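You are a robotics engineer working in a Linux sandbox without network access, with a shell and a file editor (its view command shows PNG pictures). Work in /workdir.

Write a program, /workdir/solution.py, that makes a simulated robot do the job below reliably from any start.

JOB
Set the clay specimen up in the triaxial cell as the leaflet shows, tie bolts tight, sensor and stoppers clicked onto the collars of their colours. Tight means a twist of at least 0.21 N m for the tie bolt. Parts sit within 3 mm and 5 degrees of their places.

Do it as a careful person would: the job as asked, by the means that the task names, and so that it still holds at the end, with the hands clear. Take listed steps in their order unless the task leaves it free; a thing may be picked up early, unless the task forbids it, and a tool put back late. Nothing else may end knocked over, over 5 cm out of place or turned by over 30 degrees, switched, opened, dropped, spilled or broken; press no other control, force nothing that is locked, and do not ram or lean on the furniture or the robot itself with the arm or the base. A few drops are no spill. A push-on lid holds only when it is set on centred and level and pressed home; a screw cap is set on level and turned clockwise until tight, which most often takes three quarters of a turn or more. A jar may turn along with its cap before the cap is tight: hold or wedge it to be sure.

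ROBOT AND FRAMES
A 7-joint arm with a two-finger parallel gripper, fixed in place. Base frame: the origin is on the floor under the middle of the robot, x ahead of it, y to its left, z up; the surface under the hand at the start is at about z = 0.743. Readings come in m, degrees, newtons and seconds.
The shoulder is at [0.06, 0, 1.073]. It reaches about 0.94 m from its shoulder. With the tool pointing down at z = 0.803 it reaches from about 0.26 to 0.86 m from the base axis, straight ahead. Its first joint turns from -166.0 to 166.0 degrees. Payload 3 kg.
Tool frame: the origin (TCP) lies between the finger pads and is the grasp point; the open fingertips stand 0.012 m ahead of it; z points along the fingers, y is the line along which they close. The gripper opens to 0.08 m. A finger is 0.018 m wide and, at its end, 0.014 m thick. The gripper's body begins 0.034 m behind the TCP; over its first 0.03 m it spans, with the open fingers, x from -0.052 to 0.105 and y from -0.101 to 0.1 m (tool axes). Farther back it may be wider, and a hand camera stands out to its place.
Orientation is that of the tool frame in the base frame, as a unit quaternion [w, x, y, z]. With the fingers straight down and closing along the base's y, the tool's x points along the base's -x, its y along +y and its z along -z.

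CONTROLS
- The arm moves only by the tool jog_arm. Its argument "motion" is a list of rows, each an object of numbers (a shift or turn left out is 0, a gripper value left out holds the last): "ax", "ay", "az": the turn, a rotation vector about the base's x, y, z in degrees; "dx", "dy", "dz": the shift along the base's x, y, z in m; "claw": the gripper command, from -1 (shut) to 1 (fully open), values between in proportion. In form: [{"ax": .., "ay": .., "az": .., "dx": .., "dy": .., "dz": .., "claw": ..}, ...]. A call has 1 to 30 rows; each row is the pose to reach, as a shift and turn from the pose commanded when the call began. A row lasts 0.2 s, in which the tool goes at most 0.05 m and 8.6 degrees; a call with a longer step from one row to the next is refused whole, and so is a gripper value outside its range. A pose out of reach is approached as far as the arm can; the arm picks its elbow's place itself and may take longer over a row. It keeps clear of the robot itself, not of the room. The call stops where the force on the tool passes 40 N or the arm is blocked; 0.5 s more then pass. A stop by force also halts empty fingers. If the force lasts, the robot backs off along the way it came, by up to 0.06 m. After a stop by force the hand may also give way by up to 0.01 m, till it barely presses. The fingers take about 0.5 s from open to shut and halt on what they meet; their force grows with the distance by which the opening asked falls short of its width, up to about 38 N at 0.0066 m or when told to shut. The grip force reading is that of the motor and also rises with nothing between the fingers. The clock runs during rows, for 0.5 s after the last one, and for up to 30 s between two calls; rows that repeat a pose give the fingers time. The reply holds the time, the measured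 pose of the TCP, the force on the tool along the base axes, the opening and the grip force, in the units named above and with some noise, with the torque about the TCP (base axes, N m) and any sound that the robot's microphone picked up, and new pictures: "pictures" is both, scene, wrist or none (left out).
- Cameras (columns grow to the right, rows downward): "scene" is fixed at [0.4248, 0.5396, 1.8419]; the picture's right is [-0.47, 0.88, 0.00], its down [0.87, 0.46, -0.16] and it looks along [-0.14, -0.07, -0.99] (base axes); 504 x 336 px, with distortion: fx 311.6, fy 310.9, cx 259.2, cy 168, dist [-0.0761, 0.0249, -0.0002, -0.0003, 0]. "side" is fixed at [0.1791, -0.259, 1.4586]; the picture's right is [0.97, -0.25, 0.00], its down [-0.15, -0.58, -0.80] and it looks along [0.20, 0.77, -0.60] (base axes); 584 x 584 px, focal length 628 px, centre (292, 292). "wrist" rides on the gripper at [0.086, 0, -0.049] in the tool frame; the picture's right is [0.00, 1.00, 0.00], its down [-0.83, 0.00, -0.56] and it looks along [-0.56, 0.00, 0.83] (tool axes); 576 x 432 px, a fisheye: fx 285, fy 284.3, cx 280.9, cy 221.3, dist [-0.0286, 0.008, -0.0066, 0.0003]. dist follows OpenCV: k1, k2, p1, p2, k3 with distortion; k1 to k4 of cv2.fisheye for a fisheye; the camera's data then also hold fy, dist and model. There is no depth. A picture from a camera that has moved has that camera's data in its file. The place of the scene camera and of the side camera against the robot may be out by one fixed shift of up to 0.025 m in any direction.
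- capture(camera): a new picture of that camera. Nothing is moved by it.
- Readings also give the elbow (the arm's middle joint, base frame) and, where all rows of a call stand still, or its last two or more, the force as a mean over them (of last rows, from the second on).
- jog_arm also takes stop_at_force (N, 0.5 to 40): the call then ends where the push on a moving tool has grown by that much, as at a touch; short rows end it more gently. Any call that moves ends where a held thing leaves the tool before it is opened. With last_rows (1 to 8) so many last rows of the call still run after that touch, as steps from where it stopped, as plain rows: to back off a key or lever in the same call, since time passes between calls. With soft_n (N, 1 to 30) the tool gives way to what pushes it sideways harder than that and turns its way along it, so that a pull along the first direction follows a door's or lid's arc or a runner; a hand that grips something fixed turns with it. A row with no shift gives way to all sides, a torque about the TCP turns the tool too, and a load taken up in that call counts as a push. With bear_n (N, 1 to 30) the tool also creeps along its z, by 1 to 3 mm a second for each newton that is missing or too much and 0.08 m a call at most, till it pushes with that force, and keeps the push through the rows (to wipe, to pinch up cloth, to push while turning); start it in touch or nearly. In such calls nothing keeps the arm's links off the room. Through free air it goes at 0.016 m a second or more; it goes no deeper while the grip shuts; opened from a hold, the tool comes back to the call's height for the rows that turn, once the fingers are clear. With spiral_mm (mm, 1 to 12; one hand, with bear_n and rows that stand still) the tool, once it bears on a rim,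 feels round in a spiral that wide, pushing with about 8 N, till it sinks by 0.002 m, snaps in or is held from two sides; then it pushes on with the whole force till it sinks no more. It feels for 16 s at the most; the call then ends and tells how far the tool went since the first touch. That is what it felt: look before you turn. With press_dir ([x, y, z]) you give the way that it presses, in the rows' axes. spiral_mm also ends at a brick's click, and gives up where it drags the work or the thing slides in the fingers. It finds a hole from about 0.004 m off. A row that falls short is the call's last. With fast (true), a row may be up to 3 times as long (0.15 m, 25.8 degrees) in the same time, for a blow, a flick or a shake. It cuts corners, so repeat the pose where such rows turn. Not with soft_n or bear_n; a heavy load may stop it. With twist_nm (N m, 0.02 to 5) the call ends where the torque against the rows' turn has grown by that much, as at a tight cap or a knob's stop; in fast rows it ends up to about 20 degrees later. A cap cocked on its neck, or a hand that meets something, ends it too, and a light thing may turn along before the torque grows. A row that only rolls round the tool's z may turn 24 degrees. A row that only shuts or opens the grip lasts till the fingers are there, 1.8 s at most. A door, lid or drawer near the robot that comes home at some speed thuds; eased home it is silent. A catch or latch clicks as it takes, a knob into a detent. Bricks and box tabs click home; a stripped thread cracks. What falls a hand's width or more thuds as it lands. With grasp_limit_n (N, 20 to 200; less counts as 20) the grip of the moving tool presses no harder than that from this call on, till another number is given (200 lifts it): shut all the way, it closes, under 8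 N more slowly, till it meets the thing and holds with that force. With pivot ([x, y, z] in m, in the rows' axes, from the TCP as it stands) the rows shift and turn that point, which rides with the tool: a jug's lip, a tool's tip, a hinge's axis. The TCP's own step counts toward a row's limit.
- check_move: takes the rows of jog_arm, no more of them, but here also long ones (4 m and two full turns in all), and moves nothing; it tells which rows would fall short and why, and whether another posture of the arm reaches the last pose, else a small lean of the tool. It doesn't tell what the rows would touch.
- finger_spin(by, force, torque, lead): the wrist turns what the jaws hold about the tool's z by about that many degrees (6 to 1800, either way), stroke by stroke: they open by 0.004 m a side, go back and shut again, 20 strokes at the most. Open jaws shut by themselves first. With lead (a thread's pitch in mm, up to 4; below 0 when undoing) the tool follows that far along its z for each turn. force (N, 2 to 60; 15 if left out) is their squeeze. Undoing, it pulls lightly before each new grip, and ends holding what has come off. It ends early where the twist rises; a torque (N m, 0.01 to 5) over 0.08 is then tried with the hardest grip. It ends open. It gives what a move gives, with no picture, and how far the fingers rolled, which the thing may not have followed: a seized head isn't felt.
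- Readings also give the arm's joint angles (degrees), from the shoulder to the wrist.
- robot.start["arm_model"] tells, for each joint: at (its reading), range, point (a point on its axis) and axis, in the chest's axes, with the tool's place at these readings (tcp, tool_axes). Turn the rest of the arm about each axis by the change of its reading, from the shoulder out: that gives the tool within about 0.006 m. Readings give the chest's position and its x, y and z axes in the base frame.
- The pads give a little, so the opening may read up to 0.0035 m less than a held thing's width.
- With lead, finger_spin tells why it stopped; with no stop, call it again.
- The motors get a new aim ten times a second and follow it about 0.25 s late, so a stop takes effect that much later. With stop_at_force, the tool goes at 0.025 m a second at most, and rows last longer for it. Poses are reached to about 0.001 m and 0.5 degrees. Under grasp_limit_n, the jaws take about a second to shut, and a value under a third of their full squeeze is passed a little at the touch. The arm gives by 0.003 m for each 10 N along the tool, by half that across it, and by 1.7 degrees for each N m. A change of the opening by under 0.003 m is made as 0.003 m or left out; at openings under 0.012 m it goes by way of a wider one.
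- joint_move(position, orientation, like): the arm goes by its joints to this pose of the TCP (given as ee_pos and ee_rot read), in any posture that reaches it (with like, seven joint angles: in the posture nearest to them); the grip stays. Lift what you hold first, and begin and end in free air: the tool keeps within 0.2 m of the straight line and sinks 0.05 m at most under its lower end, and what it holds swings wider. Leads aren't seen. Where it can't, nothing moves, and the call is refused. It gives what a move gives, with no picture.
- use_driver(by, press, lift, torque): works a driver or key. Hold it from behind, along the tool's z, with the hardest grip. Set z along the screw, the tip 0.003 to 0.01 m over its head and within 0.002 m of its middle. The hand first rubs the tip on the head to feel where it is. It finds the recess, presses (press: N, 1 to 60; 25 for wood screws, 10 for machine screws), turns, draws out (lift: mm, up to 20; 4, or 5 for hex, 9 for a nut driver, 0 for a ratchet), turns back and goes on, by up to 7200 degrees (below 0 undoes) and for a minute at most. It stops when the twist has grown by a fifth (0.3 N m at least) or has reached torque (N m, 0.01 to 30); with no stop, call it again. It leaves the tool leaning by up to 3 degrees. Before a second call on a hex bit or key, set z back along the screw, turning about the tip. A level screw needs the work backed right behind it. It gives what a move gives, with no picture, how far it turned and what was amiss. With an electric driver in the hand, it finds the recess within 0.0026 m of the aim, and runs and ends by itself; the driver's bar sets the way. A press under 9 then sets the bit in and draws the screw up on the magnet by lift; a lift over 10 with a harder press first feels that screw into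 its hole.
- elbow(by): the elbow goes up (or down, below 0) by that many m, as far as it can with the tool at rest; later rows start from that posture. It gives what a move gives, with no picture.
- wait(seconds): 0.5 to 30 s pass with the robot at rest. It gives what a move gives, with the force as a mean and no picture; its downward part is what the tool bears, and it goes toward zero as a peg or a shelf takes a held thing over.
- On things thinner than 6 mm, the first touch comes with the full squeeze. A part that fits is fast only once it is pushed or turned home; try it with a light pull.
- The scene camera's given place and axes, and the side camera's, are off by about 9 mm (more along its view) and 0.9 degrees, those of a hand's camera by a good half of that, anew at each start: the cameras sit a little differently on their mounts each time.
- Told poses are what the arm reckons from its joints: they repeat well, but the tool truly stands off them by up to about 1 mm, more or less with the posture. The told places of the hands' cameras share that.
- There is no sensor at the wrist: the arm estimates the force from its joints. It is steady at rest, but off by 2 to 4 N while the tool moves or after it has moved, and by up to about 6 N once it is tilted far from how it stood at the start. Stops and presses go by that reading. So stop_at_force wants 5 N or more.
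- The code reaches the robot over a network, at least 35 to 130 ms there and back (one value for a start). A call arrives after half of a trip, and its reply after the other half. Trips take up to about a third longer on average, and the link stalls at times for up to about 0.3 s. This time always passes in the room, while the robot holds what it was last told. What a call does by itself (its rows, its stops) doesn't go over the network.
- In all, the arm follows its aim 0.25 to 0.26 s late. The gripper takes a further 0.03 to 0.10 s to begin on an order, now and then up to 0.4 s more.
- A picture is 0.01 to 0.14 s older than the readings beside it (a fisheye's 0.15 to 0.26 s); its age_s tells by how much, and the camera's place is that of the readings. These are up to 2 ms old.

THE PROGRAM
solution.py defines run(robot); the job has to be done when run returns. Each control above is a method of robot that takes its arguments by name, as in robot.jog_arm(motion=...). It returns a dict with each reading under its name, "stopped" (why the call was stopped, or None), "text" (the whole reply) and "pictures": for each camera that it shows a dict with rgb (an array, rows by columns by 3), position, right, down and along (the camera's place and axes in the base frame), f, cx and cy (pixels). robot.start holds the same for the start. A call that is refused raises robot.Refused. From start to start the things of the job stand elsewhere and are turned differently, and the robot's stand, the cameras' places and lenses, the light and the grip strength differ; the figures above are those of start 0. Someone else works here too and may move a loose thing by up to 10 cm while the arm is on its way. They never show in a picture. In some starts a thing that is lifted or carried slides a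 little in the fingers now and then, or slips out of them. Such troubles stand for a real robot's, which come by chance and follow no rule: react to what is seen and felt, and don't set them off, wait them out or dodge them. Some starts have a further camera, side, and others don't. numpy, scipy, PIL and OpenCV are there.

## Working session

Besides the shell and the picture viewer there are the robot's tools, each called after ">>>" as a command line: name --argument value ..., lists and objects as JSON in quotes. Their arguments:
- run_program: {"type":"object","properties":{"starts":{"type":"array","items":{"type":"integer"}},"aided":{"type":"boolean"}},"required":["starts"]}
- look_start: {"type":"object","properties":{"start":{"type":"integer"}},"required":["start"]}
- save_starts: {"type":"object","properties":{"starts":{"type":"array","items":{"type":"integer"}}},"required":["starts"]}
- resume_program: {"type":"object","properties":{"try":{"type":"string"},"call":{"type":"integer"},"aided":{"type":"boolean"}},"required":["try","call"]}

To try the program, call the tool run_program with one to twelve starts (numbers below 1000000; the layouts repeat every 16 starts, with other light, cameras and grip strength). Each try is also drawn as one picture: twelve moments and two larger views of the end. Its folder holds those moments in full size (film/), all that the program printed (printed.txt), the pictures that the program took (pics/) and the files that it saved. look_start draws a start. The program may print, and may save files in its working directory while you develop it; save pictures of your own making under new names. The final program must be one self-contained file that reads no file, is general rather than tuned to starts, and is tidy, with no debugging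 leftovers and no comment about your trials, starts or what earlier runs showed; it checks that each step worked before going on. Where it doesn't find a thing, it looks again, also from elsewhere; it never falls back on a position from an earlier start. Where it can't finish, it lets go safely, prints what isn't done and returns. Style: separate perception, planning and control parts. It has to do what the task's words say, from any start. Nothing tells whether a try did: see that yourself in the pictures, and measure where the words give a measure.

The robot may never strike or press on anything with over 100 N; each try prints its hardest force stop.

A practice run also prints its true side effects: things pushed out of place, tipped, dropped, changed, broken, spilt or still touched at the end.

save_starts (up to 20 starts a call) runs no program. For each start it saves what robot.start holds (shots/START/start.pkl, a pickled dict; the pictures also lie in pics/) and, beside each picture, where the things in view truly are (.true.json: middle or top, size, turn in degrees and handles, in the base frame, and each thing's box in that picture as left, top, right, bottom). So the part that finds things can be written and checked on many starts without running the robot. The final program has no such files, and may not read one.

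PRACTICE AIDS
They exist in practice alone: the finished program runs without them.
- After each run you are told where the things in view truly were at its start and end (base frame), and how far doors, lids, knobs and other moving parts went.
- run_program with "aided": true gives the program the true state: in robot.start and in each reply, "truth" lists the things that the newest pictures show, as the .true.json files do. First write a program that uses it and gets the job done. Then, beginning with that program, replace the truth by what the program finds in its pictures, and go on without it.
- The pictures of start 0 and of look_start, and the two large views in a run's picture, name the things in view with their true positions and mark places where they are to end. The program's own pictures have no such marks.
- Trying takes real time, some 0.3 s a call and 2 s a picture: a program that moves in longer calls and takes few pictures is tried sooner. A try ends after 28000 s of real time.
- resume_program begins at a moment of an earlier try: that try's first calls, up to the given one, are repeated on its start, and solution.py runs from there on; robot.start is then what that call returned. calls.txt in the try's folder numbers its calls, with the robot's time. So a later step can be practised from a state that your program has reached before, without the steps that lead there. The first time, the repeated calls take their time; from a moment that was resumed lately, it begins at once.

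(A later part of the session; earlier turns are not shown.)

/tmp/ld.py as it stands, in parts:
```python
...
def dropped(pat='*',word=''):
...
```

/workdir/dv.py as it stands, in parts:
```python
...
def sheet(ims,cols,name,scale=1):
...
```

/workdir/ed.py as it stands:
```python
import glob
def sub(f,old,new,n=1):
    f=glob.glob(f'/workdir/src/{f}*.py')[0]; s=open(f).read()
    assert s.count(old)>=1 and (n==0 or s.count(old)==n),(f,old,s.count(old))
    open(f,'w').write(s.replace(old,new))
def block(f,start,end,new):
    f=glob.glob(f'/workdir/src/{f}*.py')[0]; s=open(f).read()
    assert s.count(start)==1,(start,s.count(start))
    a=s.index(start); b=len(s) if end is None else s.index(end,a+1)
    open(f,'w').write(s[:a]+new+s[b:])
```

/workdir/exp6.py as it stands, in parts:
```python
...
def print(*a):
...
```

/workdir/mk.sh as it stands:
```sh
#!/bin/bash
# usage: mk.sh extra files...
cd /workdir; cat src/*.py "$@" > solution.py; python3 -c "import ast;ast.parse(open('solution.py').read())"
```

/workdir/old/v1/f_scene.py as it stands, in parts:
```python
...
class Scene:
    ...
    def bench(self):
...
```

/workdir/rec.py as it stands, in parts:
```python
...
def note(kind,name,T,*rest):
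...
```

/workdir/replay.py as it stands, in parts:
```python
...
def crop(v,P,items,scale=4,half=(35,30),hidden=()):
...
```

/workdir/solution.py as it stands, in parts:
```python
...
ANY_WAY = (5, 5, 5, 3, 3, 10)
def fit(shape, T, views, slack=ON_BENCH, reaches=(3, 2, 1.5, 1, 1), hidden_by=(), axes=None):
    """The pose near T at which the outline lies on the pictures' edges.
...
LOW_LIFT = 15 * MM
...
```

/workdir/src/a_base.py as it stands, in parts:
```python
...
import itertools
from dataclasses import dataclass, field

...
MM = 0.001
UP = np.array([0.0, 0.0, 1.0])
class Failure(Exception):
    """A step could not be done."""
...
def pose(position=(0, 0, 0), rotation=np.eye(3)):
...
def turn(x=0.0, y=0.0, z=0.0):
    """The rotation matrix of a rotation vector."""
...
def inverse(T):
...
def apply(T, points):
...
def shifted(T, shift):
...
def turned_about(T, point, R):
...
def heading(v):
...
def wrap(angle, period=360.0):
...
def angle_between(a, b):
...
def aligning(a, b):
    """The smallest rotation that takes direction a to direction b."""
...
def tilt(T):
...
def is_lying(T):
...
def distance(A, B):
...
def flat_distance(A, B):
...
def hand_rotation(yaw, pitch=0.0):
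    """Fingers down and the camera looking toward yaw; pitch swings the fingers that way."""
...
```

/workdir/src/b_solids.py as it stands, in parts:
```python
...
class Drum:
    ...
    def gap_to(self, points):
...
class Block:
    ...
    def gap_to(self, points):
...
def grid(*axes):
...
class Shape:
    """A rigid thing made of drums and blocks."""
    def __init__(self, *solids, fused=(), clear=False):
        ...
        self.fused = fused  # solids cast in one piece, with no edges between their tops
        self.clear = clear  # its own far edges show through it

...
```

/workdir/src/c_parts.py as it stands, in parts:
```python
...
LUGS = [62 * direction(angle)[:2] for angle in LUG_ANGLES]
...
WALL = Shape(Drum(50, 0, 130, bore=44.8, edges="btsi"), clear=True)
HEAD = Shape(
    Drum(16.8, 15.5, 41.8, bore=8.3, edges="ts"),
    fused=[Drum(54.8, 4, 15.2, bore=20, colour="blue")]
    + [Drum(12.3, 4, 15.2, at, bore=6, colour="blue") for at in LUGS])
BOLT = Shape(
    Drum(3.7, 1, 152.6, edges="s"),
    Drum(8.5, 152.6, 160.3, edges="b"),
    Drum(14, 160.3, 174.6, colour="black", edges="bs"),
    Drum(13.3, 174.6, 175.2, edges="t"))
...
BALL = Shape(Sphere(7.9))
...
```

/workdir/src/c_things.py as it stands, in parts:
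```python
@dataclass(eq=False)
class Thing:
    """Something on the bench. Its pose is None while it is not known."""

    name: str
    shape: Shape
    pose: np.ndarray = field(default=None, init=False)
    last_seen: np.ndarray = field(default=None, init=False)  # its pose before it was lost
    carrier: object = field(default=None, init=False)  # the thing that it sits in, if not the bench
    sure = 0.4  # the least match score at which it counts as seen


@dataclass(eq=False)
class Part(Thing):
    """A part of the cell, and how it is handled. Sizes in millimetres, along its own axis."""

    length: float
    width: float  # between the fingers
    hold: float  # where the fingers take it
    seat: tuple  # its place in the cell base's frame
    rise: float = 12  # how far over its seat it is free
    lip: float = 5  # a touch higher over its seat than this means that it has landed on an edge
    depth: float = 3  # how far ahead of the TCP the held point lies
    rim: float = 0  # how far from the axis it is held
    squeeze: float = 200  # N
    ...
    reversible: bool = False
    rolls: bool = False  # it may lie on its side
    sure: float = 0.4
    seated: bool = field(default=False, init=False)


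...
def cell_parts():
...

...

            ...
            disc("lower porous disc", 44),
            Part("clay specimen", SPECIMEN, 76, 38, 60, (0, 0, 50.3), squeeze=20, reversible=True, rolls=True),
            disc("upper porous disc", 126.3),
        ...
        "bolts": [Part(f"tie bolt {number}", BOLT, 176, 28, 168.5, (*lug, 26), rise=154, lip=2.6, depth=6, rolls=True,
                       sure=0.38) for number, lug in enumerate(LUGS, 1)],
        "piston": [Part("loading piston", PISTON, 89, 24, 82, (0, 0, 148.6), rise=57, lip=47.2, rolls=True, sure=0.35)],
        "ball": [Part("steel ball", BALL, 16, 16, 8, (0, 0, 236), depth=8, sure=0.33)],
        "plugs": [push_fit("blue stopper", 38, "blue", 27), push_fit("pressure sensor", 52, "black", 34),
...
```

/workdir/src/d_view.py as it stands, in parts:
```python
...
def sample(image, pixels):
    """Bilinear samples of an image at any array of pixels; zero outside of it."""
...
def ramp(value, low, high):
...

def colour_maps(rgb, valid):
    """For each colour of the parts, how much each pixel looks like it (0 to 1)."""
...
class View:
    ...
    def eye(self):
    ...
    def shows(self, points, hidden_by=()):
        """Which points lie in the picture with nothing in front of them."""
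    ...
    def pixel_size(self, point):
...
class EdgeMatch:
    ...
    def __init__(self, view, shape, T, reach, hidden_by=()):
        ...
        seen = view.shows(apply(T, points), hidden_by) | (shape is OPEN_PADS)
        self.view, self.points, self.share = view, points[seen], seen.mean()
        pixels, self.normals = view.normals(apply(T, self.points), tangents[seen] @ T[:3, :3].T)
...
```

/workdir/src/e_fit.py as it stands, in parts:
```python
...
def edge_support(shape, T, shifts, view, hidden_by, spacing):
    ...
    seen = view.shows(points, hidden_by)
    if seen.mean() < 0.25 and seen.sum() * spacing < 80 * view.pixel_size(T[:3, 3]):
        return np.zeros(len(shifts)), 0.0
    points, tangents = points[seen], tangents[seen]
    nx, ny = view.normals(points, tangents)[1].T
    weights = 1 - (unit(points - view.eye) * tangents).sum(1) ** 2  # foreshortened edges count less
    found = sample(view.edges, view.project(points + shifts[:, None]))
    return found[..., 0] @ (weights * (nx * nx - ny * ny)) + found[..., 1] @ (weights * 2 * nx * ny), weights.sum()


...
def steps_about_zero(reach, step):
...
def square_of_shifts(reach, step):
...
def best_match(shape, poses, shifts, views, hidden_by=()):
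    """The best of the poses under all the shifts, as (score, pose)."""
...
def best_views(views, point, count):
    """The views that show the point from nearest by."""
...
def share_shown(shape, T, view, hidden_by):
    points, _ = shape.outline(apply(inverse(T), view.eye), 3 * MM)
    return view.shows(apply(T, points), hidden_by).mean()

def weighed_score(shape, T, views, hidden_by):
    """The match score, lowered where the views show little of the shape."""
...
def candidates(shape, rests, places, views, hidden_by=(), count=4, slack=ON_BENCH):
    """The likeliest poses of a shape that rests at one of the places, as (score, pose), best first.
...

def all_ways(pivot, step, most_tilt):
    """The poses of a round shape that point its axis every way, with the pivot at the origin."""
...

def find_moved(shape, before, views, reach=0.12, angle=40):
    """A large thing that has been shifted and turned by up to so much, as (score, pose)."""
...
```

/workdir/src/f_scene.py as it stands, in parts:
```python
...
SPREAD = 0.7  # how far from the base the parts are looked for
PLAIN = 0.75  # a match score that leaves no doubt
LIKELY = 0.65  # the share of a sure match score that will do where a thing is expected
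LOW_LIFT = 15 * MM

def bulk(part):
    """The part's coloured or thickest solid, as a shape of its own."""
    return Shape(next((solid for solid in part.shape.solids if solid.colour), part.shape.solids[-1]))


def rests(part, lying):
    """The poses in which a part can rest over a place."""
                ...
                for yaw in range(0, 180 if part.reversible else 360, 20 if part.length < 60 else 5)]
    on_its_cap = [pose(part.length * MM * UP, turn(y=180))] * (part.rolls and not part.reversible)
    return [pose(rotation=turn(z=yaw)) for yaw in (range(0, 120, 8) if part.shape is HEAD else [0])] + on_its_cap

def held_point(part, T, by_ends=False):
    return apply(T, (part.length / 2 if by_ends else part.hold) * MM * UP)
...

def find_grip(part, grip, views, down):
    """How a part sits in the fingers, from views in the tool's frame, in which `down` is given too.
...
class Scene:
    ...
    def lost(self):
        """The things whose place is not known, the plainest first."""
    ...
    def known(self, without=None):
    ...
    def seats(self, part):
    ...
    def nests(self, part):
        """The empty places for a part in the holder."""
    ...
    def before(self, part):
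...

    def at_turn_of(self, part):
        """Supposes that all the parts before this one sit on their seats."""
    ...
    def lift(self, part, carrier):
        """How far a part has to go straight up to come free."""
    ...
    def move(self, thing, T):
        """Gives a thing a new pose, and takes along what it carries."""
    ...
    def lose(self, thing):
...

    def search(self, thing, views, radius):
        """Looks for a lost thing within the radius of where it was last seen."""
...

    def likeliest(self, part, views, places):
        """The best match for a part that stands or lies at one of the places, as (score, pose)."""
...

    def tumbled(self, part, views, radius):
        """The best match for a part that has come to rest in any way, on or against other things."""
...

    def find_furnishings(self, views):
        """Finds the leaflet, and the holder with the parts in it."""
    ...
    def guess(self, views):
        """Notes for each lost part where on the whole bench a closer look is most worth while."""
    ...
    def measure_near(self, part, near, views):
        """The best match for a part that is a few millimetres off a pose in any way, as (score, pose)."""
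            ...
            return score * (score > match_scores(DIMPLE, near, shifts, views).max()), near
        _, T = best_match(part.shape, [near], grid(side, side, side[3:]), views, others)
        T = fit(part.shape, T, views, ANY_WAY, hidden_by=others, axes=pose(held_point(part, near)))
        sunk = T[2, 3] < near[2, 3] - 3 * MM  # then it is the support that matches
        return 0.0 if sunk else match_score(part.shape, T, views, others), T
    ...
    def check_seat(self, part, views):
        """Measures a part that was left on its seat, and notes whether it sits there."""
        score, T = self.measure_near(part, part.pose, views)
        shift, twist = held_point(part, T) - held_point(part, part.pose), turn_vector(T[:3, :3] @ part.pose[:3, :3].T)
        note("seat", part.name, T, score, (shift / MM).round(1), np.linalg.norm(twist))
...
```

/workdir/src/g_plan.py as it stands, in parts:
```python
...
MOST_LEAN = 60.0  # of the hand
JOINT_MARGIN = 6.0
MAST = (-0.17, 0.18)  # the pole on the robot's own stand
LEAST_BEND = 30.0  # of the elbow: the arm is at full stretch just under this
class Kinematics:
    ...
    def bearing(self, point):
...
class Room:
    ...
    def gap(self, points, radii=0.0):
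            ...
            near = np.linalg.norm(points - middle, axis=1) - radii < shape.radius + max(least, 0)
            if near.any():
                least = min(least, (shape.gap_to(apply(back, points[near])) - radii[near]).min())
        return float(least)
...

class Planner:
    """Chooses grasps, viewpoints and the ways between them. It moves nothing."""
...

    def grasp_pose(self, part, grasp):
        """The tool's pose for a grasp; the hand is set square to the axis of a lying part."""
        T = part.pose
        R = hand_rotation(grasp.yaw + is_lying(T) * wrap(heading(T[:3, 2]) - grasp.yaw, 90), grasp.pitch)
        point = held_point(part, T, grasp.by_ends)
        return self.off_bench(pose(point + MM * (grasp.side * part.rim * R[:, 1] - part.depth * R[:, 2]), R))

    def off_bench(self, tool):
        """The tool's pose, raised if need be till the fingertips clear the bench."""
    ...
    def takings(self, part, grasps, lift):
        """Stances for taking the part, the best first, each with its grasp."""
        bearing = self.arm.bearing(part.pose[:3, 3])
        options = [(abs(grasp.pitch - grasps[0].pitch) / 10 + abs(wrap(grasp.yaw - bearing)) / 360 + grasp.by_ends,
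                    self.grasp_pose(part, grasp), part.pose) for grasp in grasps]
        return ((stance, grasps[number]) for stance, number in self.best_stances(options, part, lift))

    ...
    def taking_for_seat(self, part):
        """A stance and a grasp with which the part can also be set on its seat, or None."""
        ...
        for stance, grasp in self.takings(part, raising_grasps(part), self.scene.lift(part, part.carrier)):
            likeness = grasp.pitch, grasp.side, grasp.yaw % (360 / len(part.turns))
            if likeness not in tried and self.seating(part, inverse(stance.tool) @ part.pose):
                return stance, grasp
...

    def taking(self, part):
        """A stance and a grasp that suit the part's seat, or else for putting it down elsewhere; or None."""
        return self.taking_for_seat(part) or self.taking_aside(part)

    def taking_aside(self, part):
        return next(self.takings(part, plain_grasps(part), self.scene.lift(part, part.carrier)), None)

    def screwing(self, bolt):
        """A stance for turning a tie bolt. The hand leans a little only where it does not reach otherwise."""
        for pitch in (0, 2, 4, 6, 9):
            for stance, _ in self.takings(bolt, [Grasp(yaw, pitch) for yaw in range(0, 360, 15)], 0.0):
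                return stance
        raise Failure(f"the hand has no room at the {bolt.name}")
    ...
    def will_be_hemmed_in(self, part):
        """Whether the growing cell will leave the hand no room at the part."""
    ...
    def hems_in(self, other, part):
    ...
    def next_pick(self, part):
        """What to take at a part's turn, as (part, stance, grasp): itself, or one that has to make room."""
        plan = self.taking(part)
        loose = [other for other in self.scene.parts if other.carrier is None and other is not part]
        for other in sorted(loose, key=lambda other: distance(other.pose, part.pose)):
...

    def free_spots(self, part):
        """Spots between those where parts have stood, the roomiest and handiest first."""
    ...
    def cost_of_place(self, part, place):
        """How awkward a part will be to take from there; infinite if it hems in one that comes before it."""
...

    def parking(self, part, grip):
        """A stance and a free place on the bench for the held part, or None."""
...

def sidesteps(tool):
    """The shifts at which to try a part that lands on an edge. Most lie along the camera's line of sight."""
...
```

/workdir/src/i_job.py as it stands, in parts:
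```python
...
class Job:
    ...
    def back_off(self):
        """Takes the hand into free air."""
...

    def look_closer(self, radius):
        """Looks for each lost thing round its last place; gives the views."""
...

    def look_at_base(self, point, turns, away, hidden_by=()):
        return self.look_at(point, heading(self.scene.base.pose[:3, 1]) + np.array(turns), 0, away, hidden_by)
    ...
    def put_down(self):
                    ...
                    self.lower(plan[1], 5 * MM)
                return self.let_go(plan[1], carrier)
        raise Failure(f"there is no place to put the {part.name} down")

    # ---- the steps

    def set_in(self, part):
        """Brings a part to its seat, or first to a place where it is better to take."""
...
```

```bash
cd /workdir && python3 - <<'E'
from ed import *
block('e_','def all_ways(','def find_moved(','''def all_ways(step, most_tilt):
    """Rotations that point the z axis every way."""
    return [turn(z=yaw) @ turn(y=lean) for lean in np.linspace(0, most_tilt, int(most_tilt / step) + 1)
            for yaw in np.arange(0, 360, step / (np.sin(np.radians(lean)) + 1e-6))]


def along_edges(start, length, views):
    """The rotation whose z axis runs along the most edges on its way to a point."""
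    ways = np.array(all_ways(2, 180))
    points = start - np.linspace(0.2, 1, 24)[:, None] * length * ways[:, None, :, 2]
    support = 0.0
    for view in views:
        pixels, normals = view.normals(points, ways[:, None, :, 2])
        support += np.sqrt(ramp((sample(cv2.blur(view.edges, (7, 7)), pixels) * doubled(normals)).sum(2).mean(1), 0, 1))
    return ways[support.argmax()]


def find_tumbled(shape, body, middles, views, hidden_by):
    """The likeliest poses, at any tilt, of a shape whose body has its middle at one of those, as (score, pose)."""
    from_middle, side, results = pose(-body.middle * UP), steps_about_zero(6 * MM, 1.5 * MM), []
    ways = [pose(rotation=R) @ from_middle for R in all_ways(np.clip(np.degrees(5 * MM / body.radius), 9, 18), 90)]
    for _, T in candidates(body, ways, middles, views, count=6, slack=TUMBLED):
        middle = apply(T, body.middle * UP)
        turns = [T[:3, :3] @ turn(x=flip) @ turn(z=yaw)
                 for flip in (0, 180) for yaw in range(0, 120, 5 if shape is HEAD else 120)]
        poses = [pose(middle, R) @ from_middle for R in turns + [along_edges(middle, body.middle[2], views)]]
        _, T = best_match(shape, poses, grid(side, side, side), views, hidden_by)
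        T = fit(shape, T, views, TUMBLED, (4, 3, 2, 1.5, 1, 1), hidden_by, pose(middle))
        results.append((weighed_score(shape, T, views, hidden_by), T))
    return results


''')
sub('e_','''    nx, ny = view.normals(points, tangents)[1].T
''','')
sub('e_','''    return found[..., 0] @ (weights * (nx * nx - ny * ny)) + found[..., 1] @ (weights * 2 * nx * ny), weights.sum()
''','''    return np.tensordot(found, weights[:, None] * doubled(view.normals(points, tangents)[1])), weights.sum()
''')
sub('d_','''def colour_maps(''','''def doubled(normals):
    """Directions in a picture with their angles doubled, so that opposite ones are alike."""
    x, y = normals[..., 0], normals[..., 1]
    return np.stack([x * x - y * y, 2 * x * y], -1)


def colour_maps(''')
sub('e_','if seen.mean() < 0.25 and seen.sum()','if seen.sum() <= 0.25 * len(seen) and seen.sum()')
sub('d_','self.view, self.points, self.share = view, points[seen], seen.mean()','self.view, self.points = view, points[seen]')
sub('e_','return view.shows(apply(T, points), hidden_by).mean()','return view.shows(apply(T, points), hidden_by).sum() / max(len(points), 1)')
sub('f_','''    return Shape(next((solid for solid in part.shape.solids if solid.colour), part.shape.solids[-1]))
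''','''    body = copy.copy(next((solid for solid in part.shape.solids if solid.colour), part.shape.solids[-1]))
    body.edges = "bts"
    return Shape(body)
''')
E
grep -n "\.share\b" src/*.py; (timeout 570 python3 /tmp/s1.py '*' bolt > /tmp/o1 2>&1 & timeout 570 python3 /tmp/s1.py '025*' stopper,sensor,specimen,platen > /tmp/o2 2>&1; wait); cat /tmp/o1 /tmp/o2
```

```text
23_0_0112 bolt t95 H F 0.39 276/9 T 0.00 - f0.00 19s
23_0_0132 bolt t95 H 0.13 114/94 F 0.69 194/9 T 0.79 3/1 f0.70 20s
23_0_0153 bolt t95 H F 0.77 129/9 T 0.79 5/2 f0.78 18s
23_1_0109 bolt t103 H F 0.70 27/17 T 0.57 19/9 f0.57 21s
23_1_0130 bolt t103 H F 0.74 189/17 T 0.73 189/17 f0.73 21s
23_1_0151 bolt t86 H F 0.43 37/0 T 0.74 2/1 f0.27 19s
23_3_0124 bolt t4 H 0.77 1/0 F 0.59 215/82 T 0.22 73/18 f0.22 16s
23_3_0144 bolt t90 H F 0.59 156/4 T 0.72 2/1 f0.00 19s
23_5_0130 bolt t2 H 0.79 1/0 F 0.46 207/84 T 0.17 142/91 f0.17 16s
23_5_0151 bolt t2 H 0.81 1/0 F 0.49 251/84 T 0.20 260/10 f0.20 16s
23_5_0173 bolt t103 H F 0.50 28/17 T 0.71 1/1 f0.04 17s
25_41_0952 bolt t2 H 0.87 2/0 F 0.42 257/84 T 0.32 245/66 f0.32 17s
25_41_1021 bolt t86 H F 0.77 1/0 T 0.77 4/2 f0.50 25s
25_41_1050 bolt t6 H F 0.42 157/80 T 0.71 2/0 f0.00 31s
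25_43_0570 bolt t7 H 0.64 6/4 F 0.37 205/79 T 0.10 238/167 f0.10 23s
25_43_0636 bolt t104 H F 0.49 216/18 T 0.77 1/0 f0.27 22s
25_43_0709 bolt t0 H 0.73 1/0 F 0.26 173/86 T 0.69 2/2 f0.22 31s
25_46_0782 bolt t2 H 0.68 1/0 F 0.27 150/84 T 0.23 23/25 f0.23 21s
25_46_0847 bolt t2 H 0.82 1/0 F 0.42 247/84 T 0.33 263/87 f0.33 12s
25_46_0924 bolt t4 H 0.58 4/2 F 0.19 194/82 T 0.05 121/13 f0.05 30s
25_47_0638 bolt t0 H 0.71 1/0 F 0.24 129/86 T 0.11 253/155 f0.11 22s
25_47_0732 bolt t86 H F 0.76 2/0 T 0.79 3/0 f0.08 23s
25_47_0762 bolt t0 H 0.76 1/0 F 0.59 204/86 T 0.00 - f0.00 25s
25_49_0444 bolt t0 H 0.70 2/1 F 0.41 156/86 T 0.08 172/146 f0.08 24s
25_49_0510 bolt t2 H 0.87 1/0 F 0.39 254/84 T 0.00 - f0.00 12s
25_40_0123 specimen t0 H F 0.87 1/0 T 0.88 2/0 f0.30 26s
25_40_0238 platen t0 H F 0.86 1/0 T 0.87 1/3 f0.37 8s
25_40_1058 stopper t92 H F 0.66 1/2 T 0.63 2/1 f0.00 2s
25_40_1176 sensor t90 H F 0.73 1/0 T 0.73 2/1 f0.39 14s
25_40_1296 stopper t90 H F 0.61 1/0 T 0.62 1/1 f0.00 2s
25_41_0201 specimen t90 H F 0.29 273/0 T 0.60 253/21 f0.60 18s
25_41_0375 platen t0 H 0.88 1/1 F 0.15 189/0 T 0.22 72/62 f0.22 8s
25_41_1246 stopper t90 H 0.23 181/89 F 0.61 1/0 T 0.25 12/18 f0.25 6s
25_41_1341 sensor t90 H F 0.73 1/0 T 0.73 1/0 f0.23 9s
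25_41_1482 stopper t90 H F 0.69 1/0 T 0.69 1/1 f0.00 3s
25_43_0137 specimen t106 H F 0.63 10/16 T 0.83 1/0 f0.37 33s
25_43_0250 platen t0 H F 0.20 210/0 T 0.85 1/2 f0.27 6s
25_43_0773 stopper t90 H F 0.66 0/0 T 0.67 1/0 f0.13 6s
25_43_0846 sensor t90 H F 0.71 0/0 T 0.72 1/1 f0.47 14s
25_43_0917 stopper t90 H F 0.68 1/0 T 0.68 1/1 f0.00 3s
25_44_0294 platen t0 H 0.83 1/0 F 0.16 182/0 T 0.37 128/76 f0.37 9s
25_45_0250 platen t0 H F 0.92 0/0 T 0.92 1/0 f0.00 3s
25_45_0655 sensor t90 H 0.21 119/86 F 0.71 1/0 T 0.71 2/1 f0.28 17s
25_45_0720 stopper t90 H F 0.63 1/0 T 0.64 2/1 f0.00 2s
25_46_0126 specimen t90 H F 0.87 0/0 T 0.87 0/0 f0.47 35s
25_46_0267 platen t0 H F 0.88 1/0 T 0.89 1/2 f0.29 8s
25_46_1076 stopper t90 H F 0.62 1/0 T 0.62 0/1 f0.00 4s
25_46_1171 sensor t180 H F 0.63 2/0 T 0.65 1/1 f0.31 16s
25_46_1289 stopper t90 H 0.18 213/84 F 0.65 0/0 T 0.65 1/2 f0.00 3s
25_47_0208 specimen t90 H F 0.90 1/0 T 0.90 1/0 f0.22 42s
25_47_0284 platen t180 H F 0.87 1/0 T 0.84 1/47 f0.37 11s
25_47_1216 stopper t90 H 0.10 233/87 F 0.67 0/0 T 0.66 1/0 f0.12 6s
25_47_1325 stopper t90 H F 0.63 1/0 T 0.39 12/25 f0.39 2s
25_48_0122 specimen t91 H F 0.38 28/1 T 0.79 1/0 f0.38 31s
25_48_0307 platen t0 H F 0.35 202/0 T 0.80 1/1 f0.36 8s
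25_48_0518 stopper t90 H F 0.28 16/90 T 0.61 11/50 f0.61 7s
25_48_0570 sensor t90 H F 0.69 0/0 T 0.69 1/0 f0.30 15s
25_48_0695 stopper t90 H 0.13 119/88 F 0.60 1/0 T 0.60 1/1 f0.31 2s
25_49_0127 specimen t90 H F 0.88 1/0 T 0.88 0/0 f0.34 29s
25_49_0284 platen t0 H F 0.90 0/0 T 0.90 1/1 f0.28 6s
25_49_0726 stopper t90 H F 0.61 1/0 T 0.61 1/1 f0.00 5s
25_49_0818 sensor t90 H F 0.25 874/0 T 0.21 950/58 f0.21 16s
25_49_1042 stopper t90 H F 0.72 1/0 T 0.73 0/1 f0.00 1s
25_50_0265 platen t0 H F 0.90 1/0 T 0.90 0/1 f0.27 8s
25_50_1550 stopper t90 H F 0.66 1/0 T 0.34 13/21 f0.34 5s
25_50_1634 sensor t90 H 0.16 126/89 F 0.74 1/0 T 0.74 0/1 f0.20 13s
25_50_1732 stopper t90 H 0.17 139/86 F 0.70 0/0 T 0.70 0/1 f0.00 4s
```

```bash
cd /workdir && (timeout 570 python3 /tmp/s1.py '*' ball,piston,wall > /tmp/o1 2>&1 & timeout 570 python3 /tmp/s1.py '025*' head > /tmp/o2 2>&1; wait); cat /tmp/o1 /tmp/o2 | sort -k2,2 -s; cat > /tmp/v1.py <<'E'
exec(open('/tmp/ld.py').read())
ims=[]
for pat in ('023_0_0112','023_1_0109'):
  for key,S,part,views,x in dropped(pat):
    s,T=S.tumbled(part,views,0.2); print(key,np.array(x['centre'])-part.last_seen[:3,3])
    for v in views: ims.append(crop(v,x['centre'],[(part.shape,T)] if T is not None else [],scale=1,half=(110,110)))
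for key,S,part,views,x in dropped('*','ball'):
    for v in views[:2]: ims.append(crop(v,x['centre'],[],scale=5,half=(22,22)))
sheet(ims,6,'a')
E
python3 /tmp/v1.py
```

```text
23_0_0173 ball t167 H F 0.46 3/0 T 0.24 136/0 f0.24 5s
23_1_0170 ball t110 H F 0.48 4/0 T 0.12 219/0 f0.12 5s
23_5_0194 ball t25 H F 0.56 3/0 T 0.10 184/0 f0.10 8s
25_41_1171 ball t8 H F 0.35 1/0 T 0.51 185/0 f0.51 7s
25_47_1096 ball t153 H F 0.10 603/0 T 0.27 702/0 f0.27 6s
25_40_1029 head t0 H 0.82 1/0 F 0.14 165/0 T 0.00 - f0.00 266s
25_41_0863 head t0 H F 0.88 2/0 T 0.88 1/0 f0.34 118s
25_43_0505 head t0 H F 0.89 1/0 T 0.89 1/0 f0.36 123s
23_0_0193 piston t0 H F 0.73 0/0 T 0.30 152/72 f0.30 20s
23_1_0191 piston t0 H F 0.74 1/0 T 0.00 - f0.00 30s
23_5_0215 piston t0 H F 0.63 1/0 T 0.16 207/108 f0.16 37s
25_41_0117 piston t0 H F 0.68 1/0 T 0.32 125/4 f0.32 45s
25_46_0989 piston t0 H F 0.74 0/0 T 0.00 - f0.00 40s
25_47_1032 piston t4 H 0.74 12/3 F 0.36 226/82 T 0.00 - f0.00 79s
25_49_0641 piston t0 H F 0.15 185/180 T 0.00 - f0.00 65s
23_0_0236 wall t0 H F 0.39 1/0 0s
23_1_0233 wall t0 H F 0.39 1/0 1s
23_3_0198 wall t0 H F 0.34 1/0 1s
23_5_0257 wall t0 H F 0.33 1/0 0s
25_40_0292 wall t0 H 0.34 211/1 F 0.41 1/0 0s
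25_41_0171 wall t0 H F 0.39 1/0 1s
25_43_0337 wall t0 H 0.41 1/0 F 0.27 41/90 19s
25_44_0807 wall t0 H 0.43 2/0 F 0.23 41/90 25s
25_45_0332 wall t0 H F 0.39 0/0 1s
25_46_0327 wall t0 H 0.44 1/0 F 0.28 55/90 23s
25_47_0342 wall t0 H 0.43 1/0 F 0.25 92/0 37s
25_48_0361 wall t90 H 0.18 121/89 F 0.22 135/0 35s
25_49_0224 wall t0 H F 0.37 1/0 1s
25_50_0326 wall t0 H 0.48 1/0 F 0.28 38/90 22s
Still running in the background as job /tmp/bash_jobs.1000/d9d295b1a83a (pid 8935).
```

View /workdir/tmp/a.png

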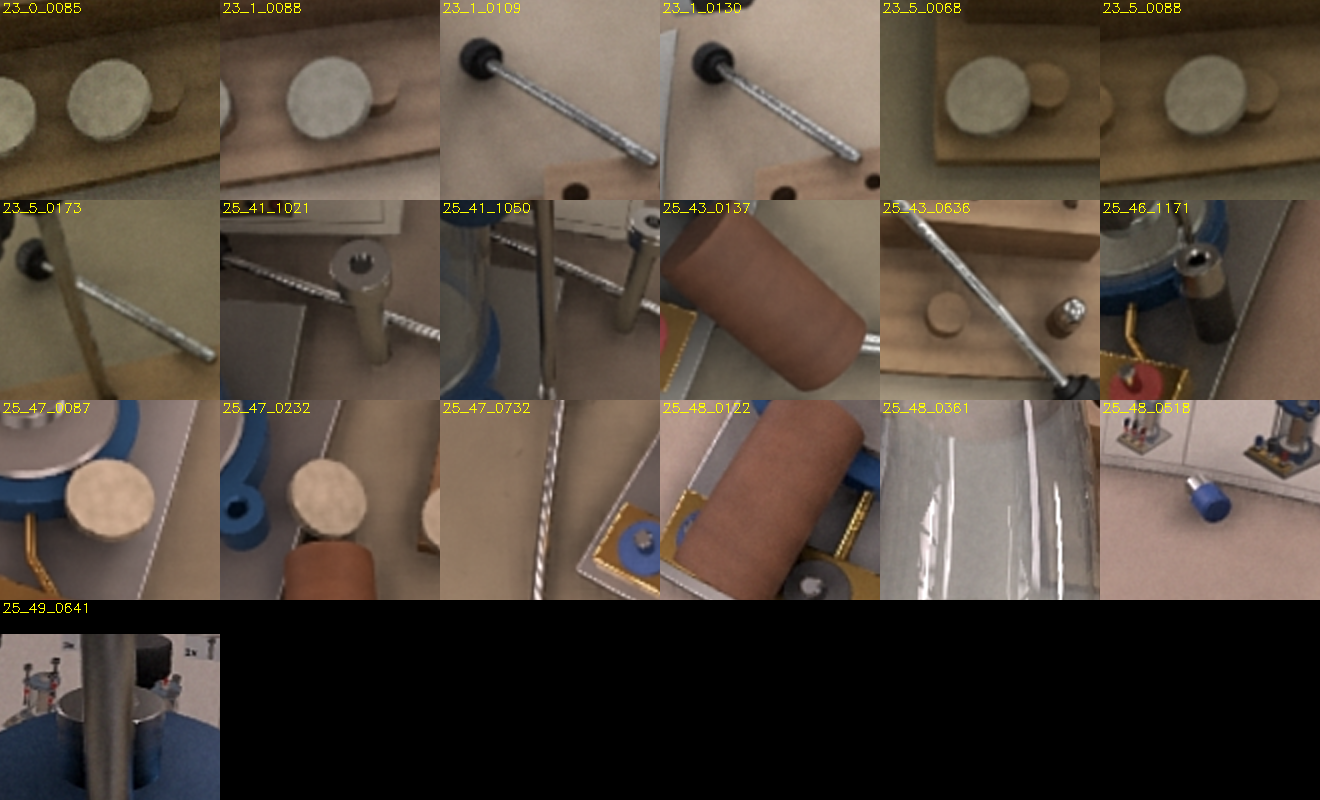

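```bash
sleep 45; cat /tmp/bash_jobs.1000/d9d295b1a83a/rc; tail -2 /tmp/bash_jobs.1000/d9d295b1a83a/stdout; cat /tmp/bash_jobs.1000/d9d295b1a83a/stderr | tail -3
```

```text
0
23_0_0112 [ 0.065 -0.136 -0.137]
23_1_0109 [ 0.089  0.023 -0.099]
```

View /workdir/tmp/a.png

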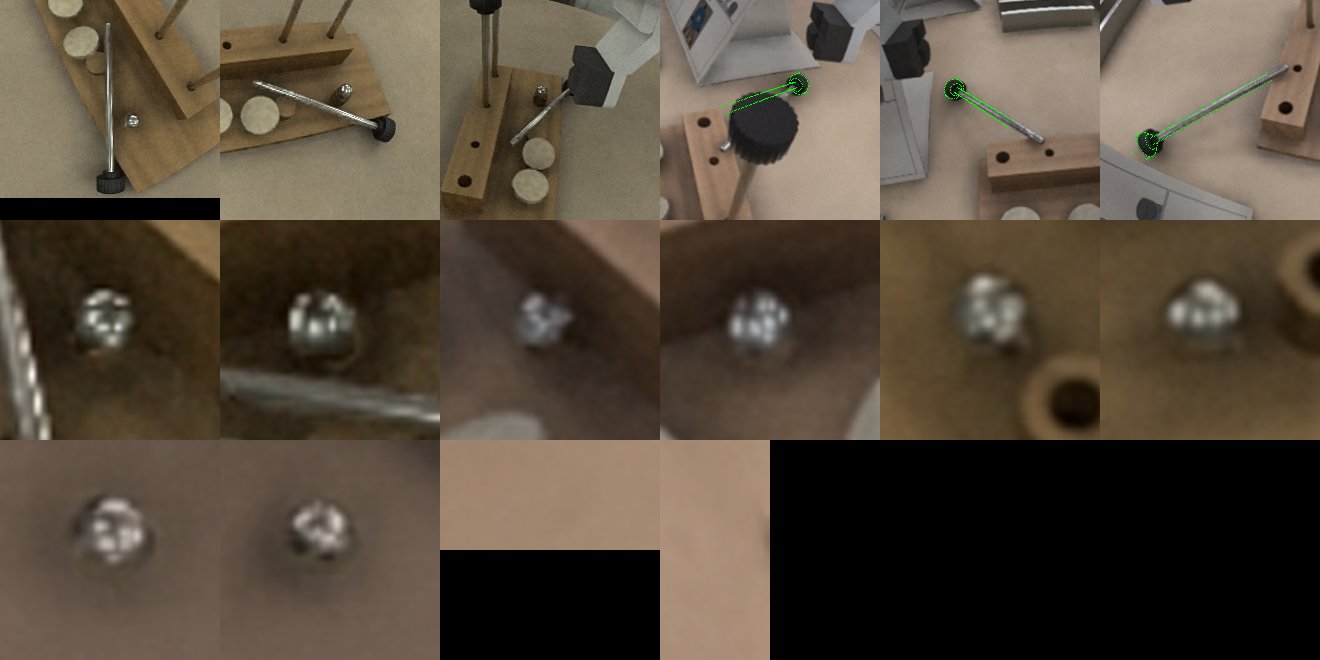

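```bash
cd /workdir && python3 - <<'E'
from ed import *
# ---------- perception
sub('d_','''        if near.any():
            back''','''        if near.any() and not shape.clear:
            back''')
sub('b_',"self.clear = clear  # its own far edges show through it","self.clear = clear  # what lies behind it shows through")
sub('c_things','''    rolls: bool = False  # it may lie on its side
''','''    rolls: bool = False  # it may lie on its side
    waists: tuple = ()  # other places to take it when it lies, as (where, width), the best balanced first
''')
sub('c_things','''(0, 0, 50.3), squeeze=20, reversible=True, rolls=True),''','''(0, 0, 50.3), squeeze=20, reversible=True, rolls=True,
                 waists=((38, 38),)),''')
sub('c_things','''                       sure=0.38) for number, lug in enumerate(LUGS, 1)],''','''                       waists=((115, 7.4), (135, 7.4), (90, 7.4), (65, 7.4)), sure=0.38)
                  for number, lug in enumerate(LUGS, 1)],''')
sub('c_things','''rise=57, lip=47.2, rolls=True, sure=0.35)],''','''rise=57, lip=47.2, rolls=True,
                        waists=((56, 12), (36, 12)), sure=0.35)],''')
sub('f_','''PLAIN = 0.75  # a match score that leaves no doubt
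LIKELY = 0.65  # the share of a sure match score that will do where a thing is expected
''','''# Match scores, as multiples of the score at which a thing counts as seen:
LIKELY = 0.65  # will do where the thing is expected
CLEAR = 1.55  # needs no look elsewhere
PLAIN = 2.0  # cannot be bettered
''')
sub('f_','''    on_its_cap = [pose(part.length * MM * UP, turn(y=180))] * (part.rolls and not part.reversible)''','''    on_its_cap = [flipped(part, np.eye(4))] * (part.rolls and not part.reversible)''')
sub('f_','def rests(part','''def flipped(part, T):
    return T @ pose(part.length * MM * UP, turn(y=180))


def rests(part''')
block('f_','def held_point(','def find_grip','''def held_point(part, T):
    return apply(T, part.hold * MM * UP)


def is_by_ends(grip):
    """Whether the fingers close along the part's axis. A grip is its pose in the tool's frame."""
    return abs(grip[1, 2]) > 0.7


def hold_of(part, grip):
    """Where along its axis the fingers have a part, and how wide it is between them."""
    holds = [(part.length / 2, part.length)] if is_by_ends(grip) else [(part.hold, part.width), *part.waists]
    return MM * np.array(min(holds, key=lambda hold: np.linalg.norm(apply(grip, hold[0] * MM * UP))))


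def span(part, grip):
    return hold_of(part, grip)[1]


def squared_up(part, grip):
    """The grip after the flat pads have centred the part between them."""
    axis, point = grip[:3, 2], apply(grip, hold_of(part, grip)[0] * UP)
    grip = turned_about(grip, point, aligning(axis, axis * ((0, 1, 0) if is_by_ends(grip) else (1, 0, 1))))
    return shifted(grip, (0, np.sign(point[1]) * part.rim * MM - point[1], 0))


''')
sub('f_','''    def at_turn_of(''','''    def on_top_of(self, part):
        """The parts on the cell that are in the way to this one's seat, the uppermost last."""
        tower = self.before(self.kinds["plugs"][0])
        later = [] if part.shape is BOLT else tower[self.parts.index(part) + 1:]
        return [other for other in later if other.carrier is self.base]

    def at_turn_of(''')
block('f_','    def search(self','    def likeliest','''    def search(self, thing, views, radius, need=1.0):
        """Looks for a lost thing within the radius of where it was last seen."""
        if thing in self.parts:
            score, T, carrier = self.find_part(thing, views, radius)
        else:
            score, T, carrier = *find_moved(thing.shape, thing.last_seen, views), None
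        note("search", thing.name, T, score, carrier and carrier.name)
        if score > need * thing.sure:
            self.move(thing, T)
            thing.carrier = carrier
            self.spots.append(T[:2, 3])

    def find_part(self, part, views, radius):
        """The best match for a part, as (score, pose, carrier). A less usual rest has to match better."""
        centre = apply(part.last_seen, part.shape.middle)
        found = [(*self.measure_near(part, T, views), carrier) for T, carrier in self.haunts(part)]
        best = max(found, key=lambda result: result[0], default=(0.0, None, None))
        for look in (lambda: self.likeliest(part, views, self.places(centre, radius + part.shape.radius)),
                     lambda: self.tumbled(part, views, centre, radius + part.shape.radius)):
            score, T = look() if best[0] < PLAIN * part.sure else best[:2]
            if score > 1.07 * best[0]:
                best = score, T, None
        return best

    def haunts(self, part):
        """The nests and the seat near by into which a part may have fallen, as (pose, carrier)."""
        haunts = [(nest, self.holder) for nest in self.nests(part)]
        if part.seat and all(other.seated for other in self.before(part)):
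            haunts.append((self.seats(part)[0], self.base))
        return [(T, carrier) for T, carrier in haunts if carrier is self.holder or flat_distance(T, part.last_seen) < 0.1]

''')
block('f_','    def tumbled(self','    def find_furn','''    def tumbled(self, part, views, centre, radius):
        """The best match for a part that has come to rest in any way, on or against other things."""
        if part.shape in (WALL, BALL):  # too faint to tell from what they would lie on
            return 0.0, None
        body, square = bulk(part), square_of_shifts(radius, 4 * MM)
        flat = square[np.linalg.norm(square, axis=1) < radius] + np.r_[centre[:2], self.bench]
        middles = np.vstack([flat + height * MM * UP for height in np.arange(2, part.length + 70, 4)])
        gaps = np.minimum(self.gaps(middles), middles[:, 2] - self.bench)
        thickness = min(np.ptp(body.points, axis=0))
        middles = middles[(gaps > thickness / 2 - 2 * MM) & (gaps < body.radius + 2 * MM)]
        found = [(score, flipped(part, T) if part.reversible and tilt(T) > 90 else T)
                 for score, T in find_tumbled(part.shape, body, middles, views, self.known())
                 if self.gaps(apply(T, part.shape.points)).min() > -3 * MM]
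        note("tumbled", part.name, None, [round(f[0], 2) for f in found], len(middles))
        return max(found, key=lambda result: result[0], default=(0.0, None))

''')
sub('f_','''        _, T = best_match(part.shape, [near], grid(side, side, side[3:]), views, others)
        T = fit(part.shape, T, views, ANY_WAY, hidden_by=others, axes=pose(held_point(part, near)))
''','''        _, T = best_match(part.shape, [near], grid(side, side, MM * np.arange(-1.5, part.lip + 4, 1.5)), views, others)
        T = fit(part.shape, T, views, ANY_WAY, hidden_by=others, axes=pose(held_point(part, T)))
''')
sub('f_','''        score, T = self.measure_near(part, part.pose, views)
        shift''','''        if sum(share_shown(part.shape, part.pose, view, self.known(part)) for view in views) < 0.5:
            part.seated = True  # covered by other parts
            return
        score, T = self.measure_near(part, part.pose, views)
        shift''')
# ---------- planning
block('g_','@dataclass\nclass Grasp','class Planner','''@dataclass
class Grasp:
    """How the hand is held to take a part: across it, at one side of its rim, or by its ends."""

    yaw: float
    pitch: float
    hold: float  # mm along the part's axis
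    side: int = 0
    by_ends: bool = False
    shift: tuple = (0, 0, 0)  # mm: toward the yaw, sideways and up
    cost: float = 0.0

    def rotation(self, T):
        """The hand's rotation for a part at T; it is set square to one that does not stand upright."""
        R = hand_rotation(self.yaw, self.pitch)
        along = T[:3, 2] * (T[:3, 2] @ R[:, 1]) * (tilt(T) > 8)
        return aligning(R[:, 1], along if self.by_ends else R[:, 1] - along) @ R

    def slant(self, T):
        """How far the hand will lean when it holds the part upright."""
        return angle_between(self.rotation(T)[:, 2], -T[:3, 2])


''')
block('g_','    def grasp_pose(','    def off_bench','''    def grasp_pose(self, part, grasp):
        R = grasp.rotation(part.pose)
        offset = R @ (0, grasp.side * part.rim, -part.depth) + turn(z=grasp.yaw) @ grasp.shift
        return self.off_bench(pose(apply(part.pose, grasp.hold * MM * UP) + offset * MM, R))

''')
sub('g_','''        options = [(abs(grasp.pitch - grasps[0].pitch) / 10 + abs(wrap(grasp.yaw - bearing)) / 360 + grasp.by_ends,
                    self.grasp_pose(part, grasp), part.pose) for grasp in grasps]
''','''        options = [(grasp.cost + abs(wrap(grasp.yaw - bearing)) / 360, self.grasp_pose(part, grasp), part.pose)
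                   for grasp in grasps]
''')
sub('g_','''            likeness = grasp.pitch, grasp.side, grasp.yaw % (360 / len(part.turns))
''','''            likeness = grasp.pitch, grasp.side, round(grasp.yaw) % (360 / len(part.turns)), round(grasp.cost)
''')
block('g_','    def taking(self','    def screwing','''    def taking(self, part):
        """A stance and a grasp that suit the part's seat, or else for putting it down elsewhere; or None."""
        plan = self.taking_for_seat(part)
        if not plan and part.reversible and is_lying(part.pose):
            part.pose = flipped(part, part.pose)
            plan = self.taking_for_seat(part)
        return plan or self.taking_aside(part, plain_grasps)

    def taking_aside(self, part, grasps):
        return next(self.takings(part, grasps(part), self.scene.lift(part, part.carrier)), None)

''')
sub('g_','[Grasp(yaw, pitch) for yaw in range(0, 360, 15)]','[Grasp(yaw, pitch, bolt.hold) for yaw in range(0, 360, 15)]')
block('g_','        plan = self.taking(part)\n        loose','    def free_spots','''        part = ([part] + self.scene.on_top_of(part))[-1]
        plan = self.taking(part)
        loose = [other for other in self.scene.parts if other.carrier is None and other is not part]
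        for other in sorted(loose, key=lambda other: distance(other.pose, part.pose)):
            if self.will_be_hemmed_in(other) if plan else self.hems_in(other, part):
                aside = self.taking_aside(other, plain_grasps)
                if aside:
                    return other, *aside
        plan = plan or self.taking_aside(part, slight_grasps)
        if plan is None:
            raise Failure(f"the hand has no room at the {part.name}")
        return part, *plan

''')
block('g_','    def parking(self','def sidesteps','''    def is_free(self, part, place):
        """Whether a part would rest there clear of all else, with its foot well on the bench."""
        outline = cv2.convexHull(np.float32(self.scene.spots))
        return (self.scene.gaps(apply(place, part.shape.points)).min() > 10 * MM
                and cv2.pointPolygonTest(outline, place[:2, 3].tolist(), True) > -20 * MM)

    def parking(self, part, grip):
        """A stance and a free place on the bench for the held part, or None. It is stood up if it can be."""
        plans = []
        for lying, spot in itertools.product((False, True)[part.shape is BOLT:], self.free_spots(part)):
            places = [shifted(rest, spot) for rest in parked_poses(part, grip, lying)]
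            settings = self.settings(part, grip, [place for place in places if self.is_free(part, place)], LOW_LIFT)
            plans += [(stance.cost + self.cost_of_place(part, place), stance, place)
                      for stance, place in itertools.islice(settings, 12 if lying else 1)]
            if any(np.isfinite(plan[0]) for plan in plans):
                break
        return min(plans, key=lambda plan: plan[0])[1:] if plans else None


def parked_poses(part, grip, lying):
    """The poses over a place in which a held part may be let go. One that is held upside down tips the last bit."""
    if not lying:
        return [pose(rotation=turn(z=yaw)) for yaw in range(0, 360, 30)]
    rest = rests(part, True)[0] @ pose(rotation=turn(z=-heading(grip[2])))
    rest = turned_about(rest, apply(rest, bulk(part).middle), turn(y=12 * (grip[2, 2] > 0.55)))
    return [pose(rotation=turn(z=yaw)) @ rest for yaw in range(0, 360, 20)]


def plain_grasps(part):
    """The grasps for moving a part: from above if it lies, or else as nearly along its axis as can be."""
    T, sides = part.pose, (1, -1) if part.rim else (0,)
    if not is_lying(T):
        yaws = (tilt(T) > 8) * heading(T[:3, 2]) + np.arange(0, 360, 15)
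        grasps = [Grasp(yaw, pitch, part.hold, side) for yaw, pitch, side in itertools.product(yaws, PITCHES, sides)]
        return by_slant(grasps, T, 45 if tilt(T) < 90 else 152)
    yaw, holds = heading(T[:3, 2]), [waist[0] for waist in part.waists] + [part.hold]
    grasps = [Grasp(yaw + angle, pitch, hold, side, cost=abs(pitch) / 10 + holds.index(hold))
              for angle, pitch, hold, side in itertools.product((0, 180), PITCHES, holds, sides)]
    return grasps + [Grasp(yaw + angle, pitch, part.length / 2, by_ends=True, cost=abs(pitch) / 10 + 1)
                     for angle, pitch in itertools.product((90, 270), PITCHES) if part.rolls and part.length < 60]


def by_slant(grasps, T, most):
    slants = [grasp.slant(T) for grasp in grasps]
    return [replace(grasp, cost=slant / 10) for grasp, slant in zip(grasps, slants) if slant < most]


def raising_grasps(part):
    """The grasps for standing a part up: a lying one is taken aslant, and the hand then leans the other way."""
    return by_slant([grasp for grasp in plain_grasps(part) if grasp.hold == part.hold], part.pose, 45)


def slight_grasps(part):
    """The grasps with the edges of the pads, for a part that lies close beside something."""
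    return [replace(grasp, shift=(ahead, 0, up), cost=grasp.cost + (abs(ahead) + up) / 3)
            for grasp, ahead, up in itertools.product(plain_grasps(part), (0, 4, -4), (0, 3.5, 6.5))
            if (ahead or up) and part.depth + up < 10]


''')
sub('g_','JOINT_MARGIN = 6.0\n','PITCHES = (0, 10, -10, 20, -20, 30, -30, 40, -48, -52)  # of the hand at a grasp\nJOINT_MARGIN = 6.0\n')
sub('a_','import dataclass, field','import dataclass, field, replace')
# ---------- job
block('i_','    def look_closer(','    def look_at_base','''    def views_round(self, thing, views):
        """Close views of a lost thing's last place: some of the given ones, or new ones that are added to those."""
        point = np.r_[apply(thing.last_seen, thing.shape.middle)[:2], self.scene.bench + 0.02]
        others = [(shape, T) for shape, T in self.scene.known() if shape.gap_to(apply(inverse(T), [point])) > 0.01]
        near = [view for view in best_views(views, point, 4)
                if view.pixel_size(point) < 1.2 * MM and view.shows(point[None], others)]
        if len(near) < 3:
            near = self.look_at(point, self.planner.arm.bearing(point) + np.array([90, 30, -30, -90]), -5, 0.25, others)
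            views += near
        return near

    def look_closer(self, views, radius, need=1.0):
        """Looks for each lost thing round its last place, the large things first."""
        scene = self.scene
        for thing in scene.lost:
            if thing.last_seen is not None and (thing not in scene.parts or scene.lost[0] in scene.parts):
                near = self.views_round(thing, views)
                if near:
                    scene.search(thing, near, radius, need if thing in scene.parts else 1.0)

    def find_lost(self):
        """Looks for what is lost, near by at first and then everywhere; each find gets a second look."""
        scene, views = self.scene, []
        parts = [thing for thing in scene.lost if thing in scene.parts]
        self.look_closer(views, 0.2, CLEAR)
        for part in parts:
            if part.pose is not None and flat_distance(part.pose, part.last_seen) > 0.1:
                scene.lose(part)
                self.look_closer([], 0.04, CLEAR)
        if scene.lost:
            views += self.survey()
        for _ in range(2):
            scene.guess(views)
            self.look_closer(views, 0.02)
        if scene.lost:
            raise Failure(f"the {scene.lost[0].name} was not found")

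''')
sub('i_','''                return self.let_go(plan[1], carrier)
''','''                self.let_go(plan[1], carrier)
                if is_lying(part.pose):  # it may roll a little
                    self.back_off()
                    scene.lose(part)
                return
''')
E
./mk.sh rec.py; python3 /tmp/lint.py
```

```text
undefined STATE 2375
long 1154 122
```

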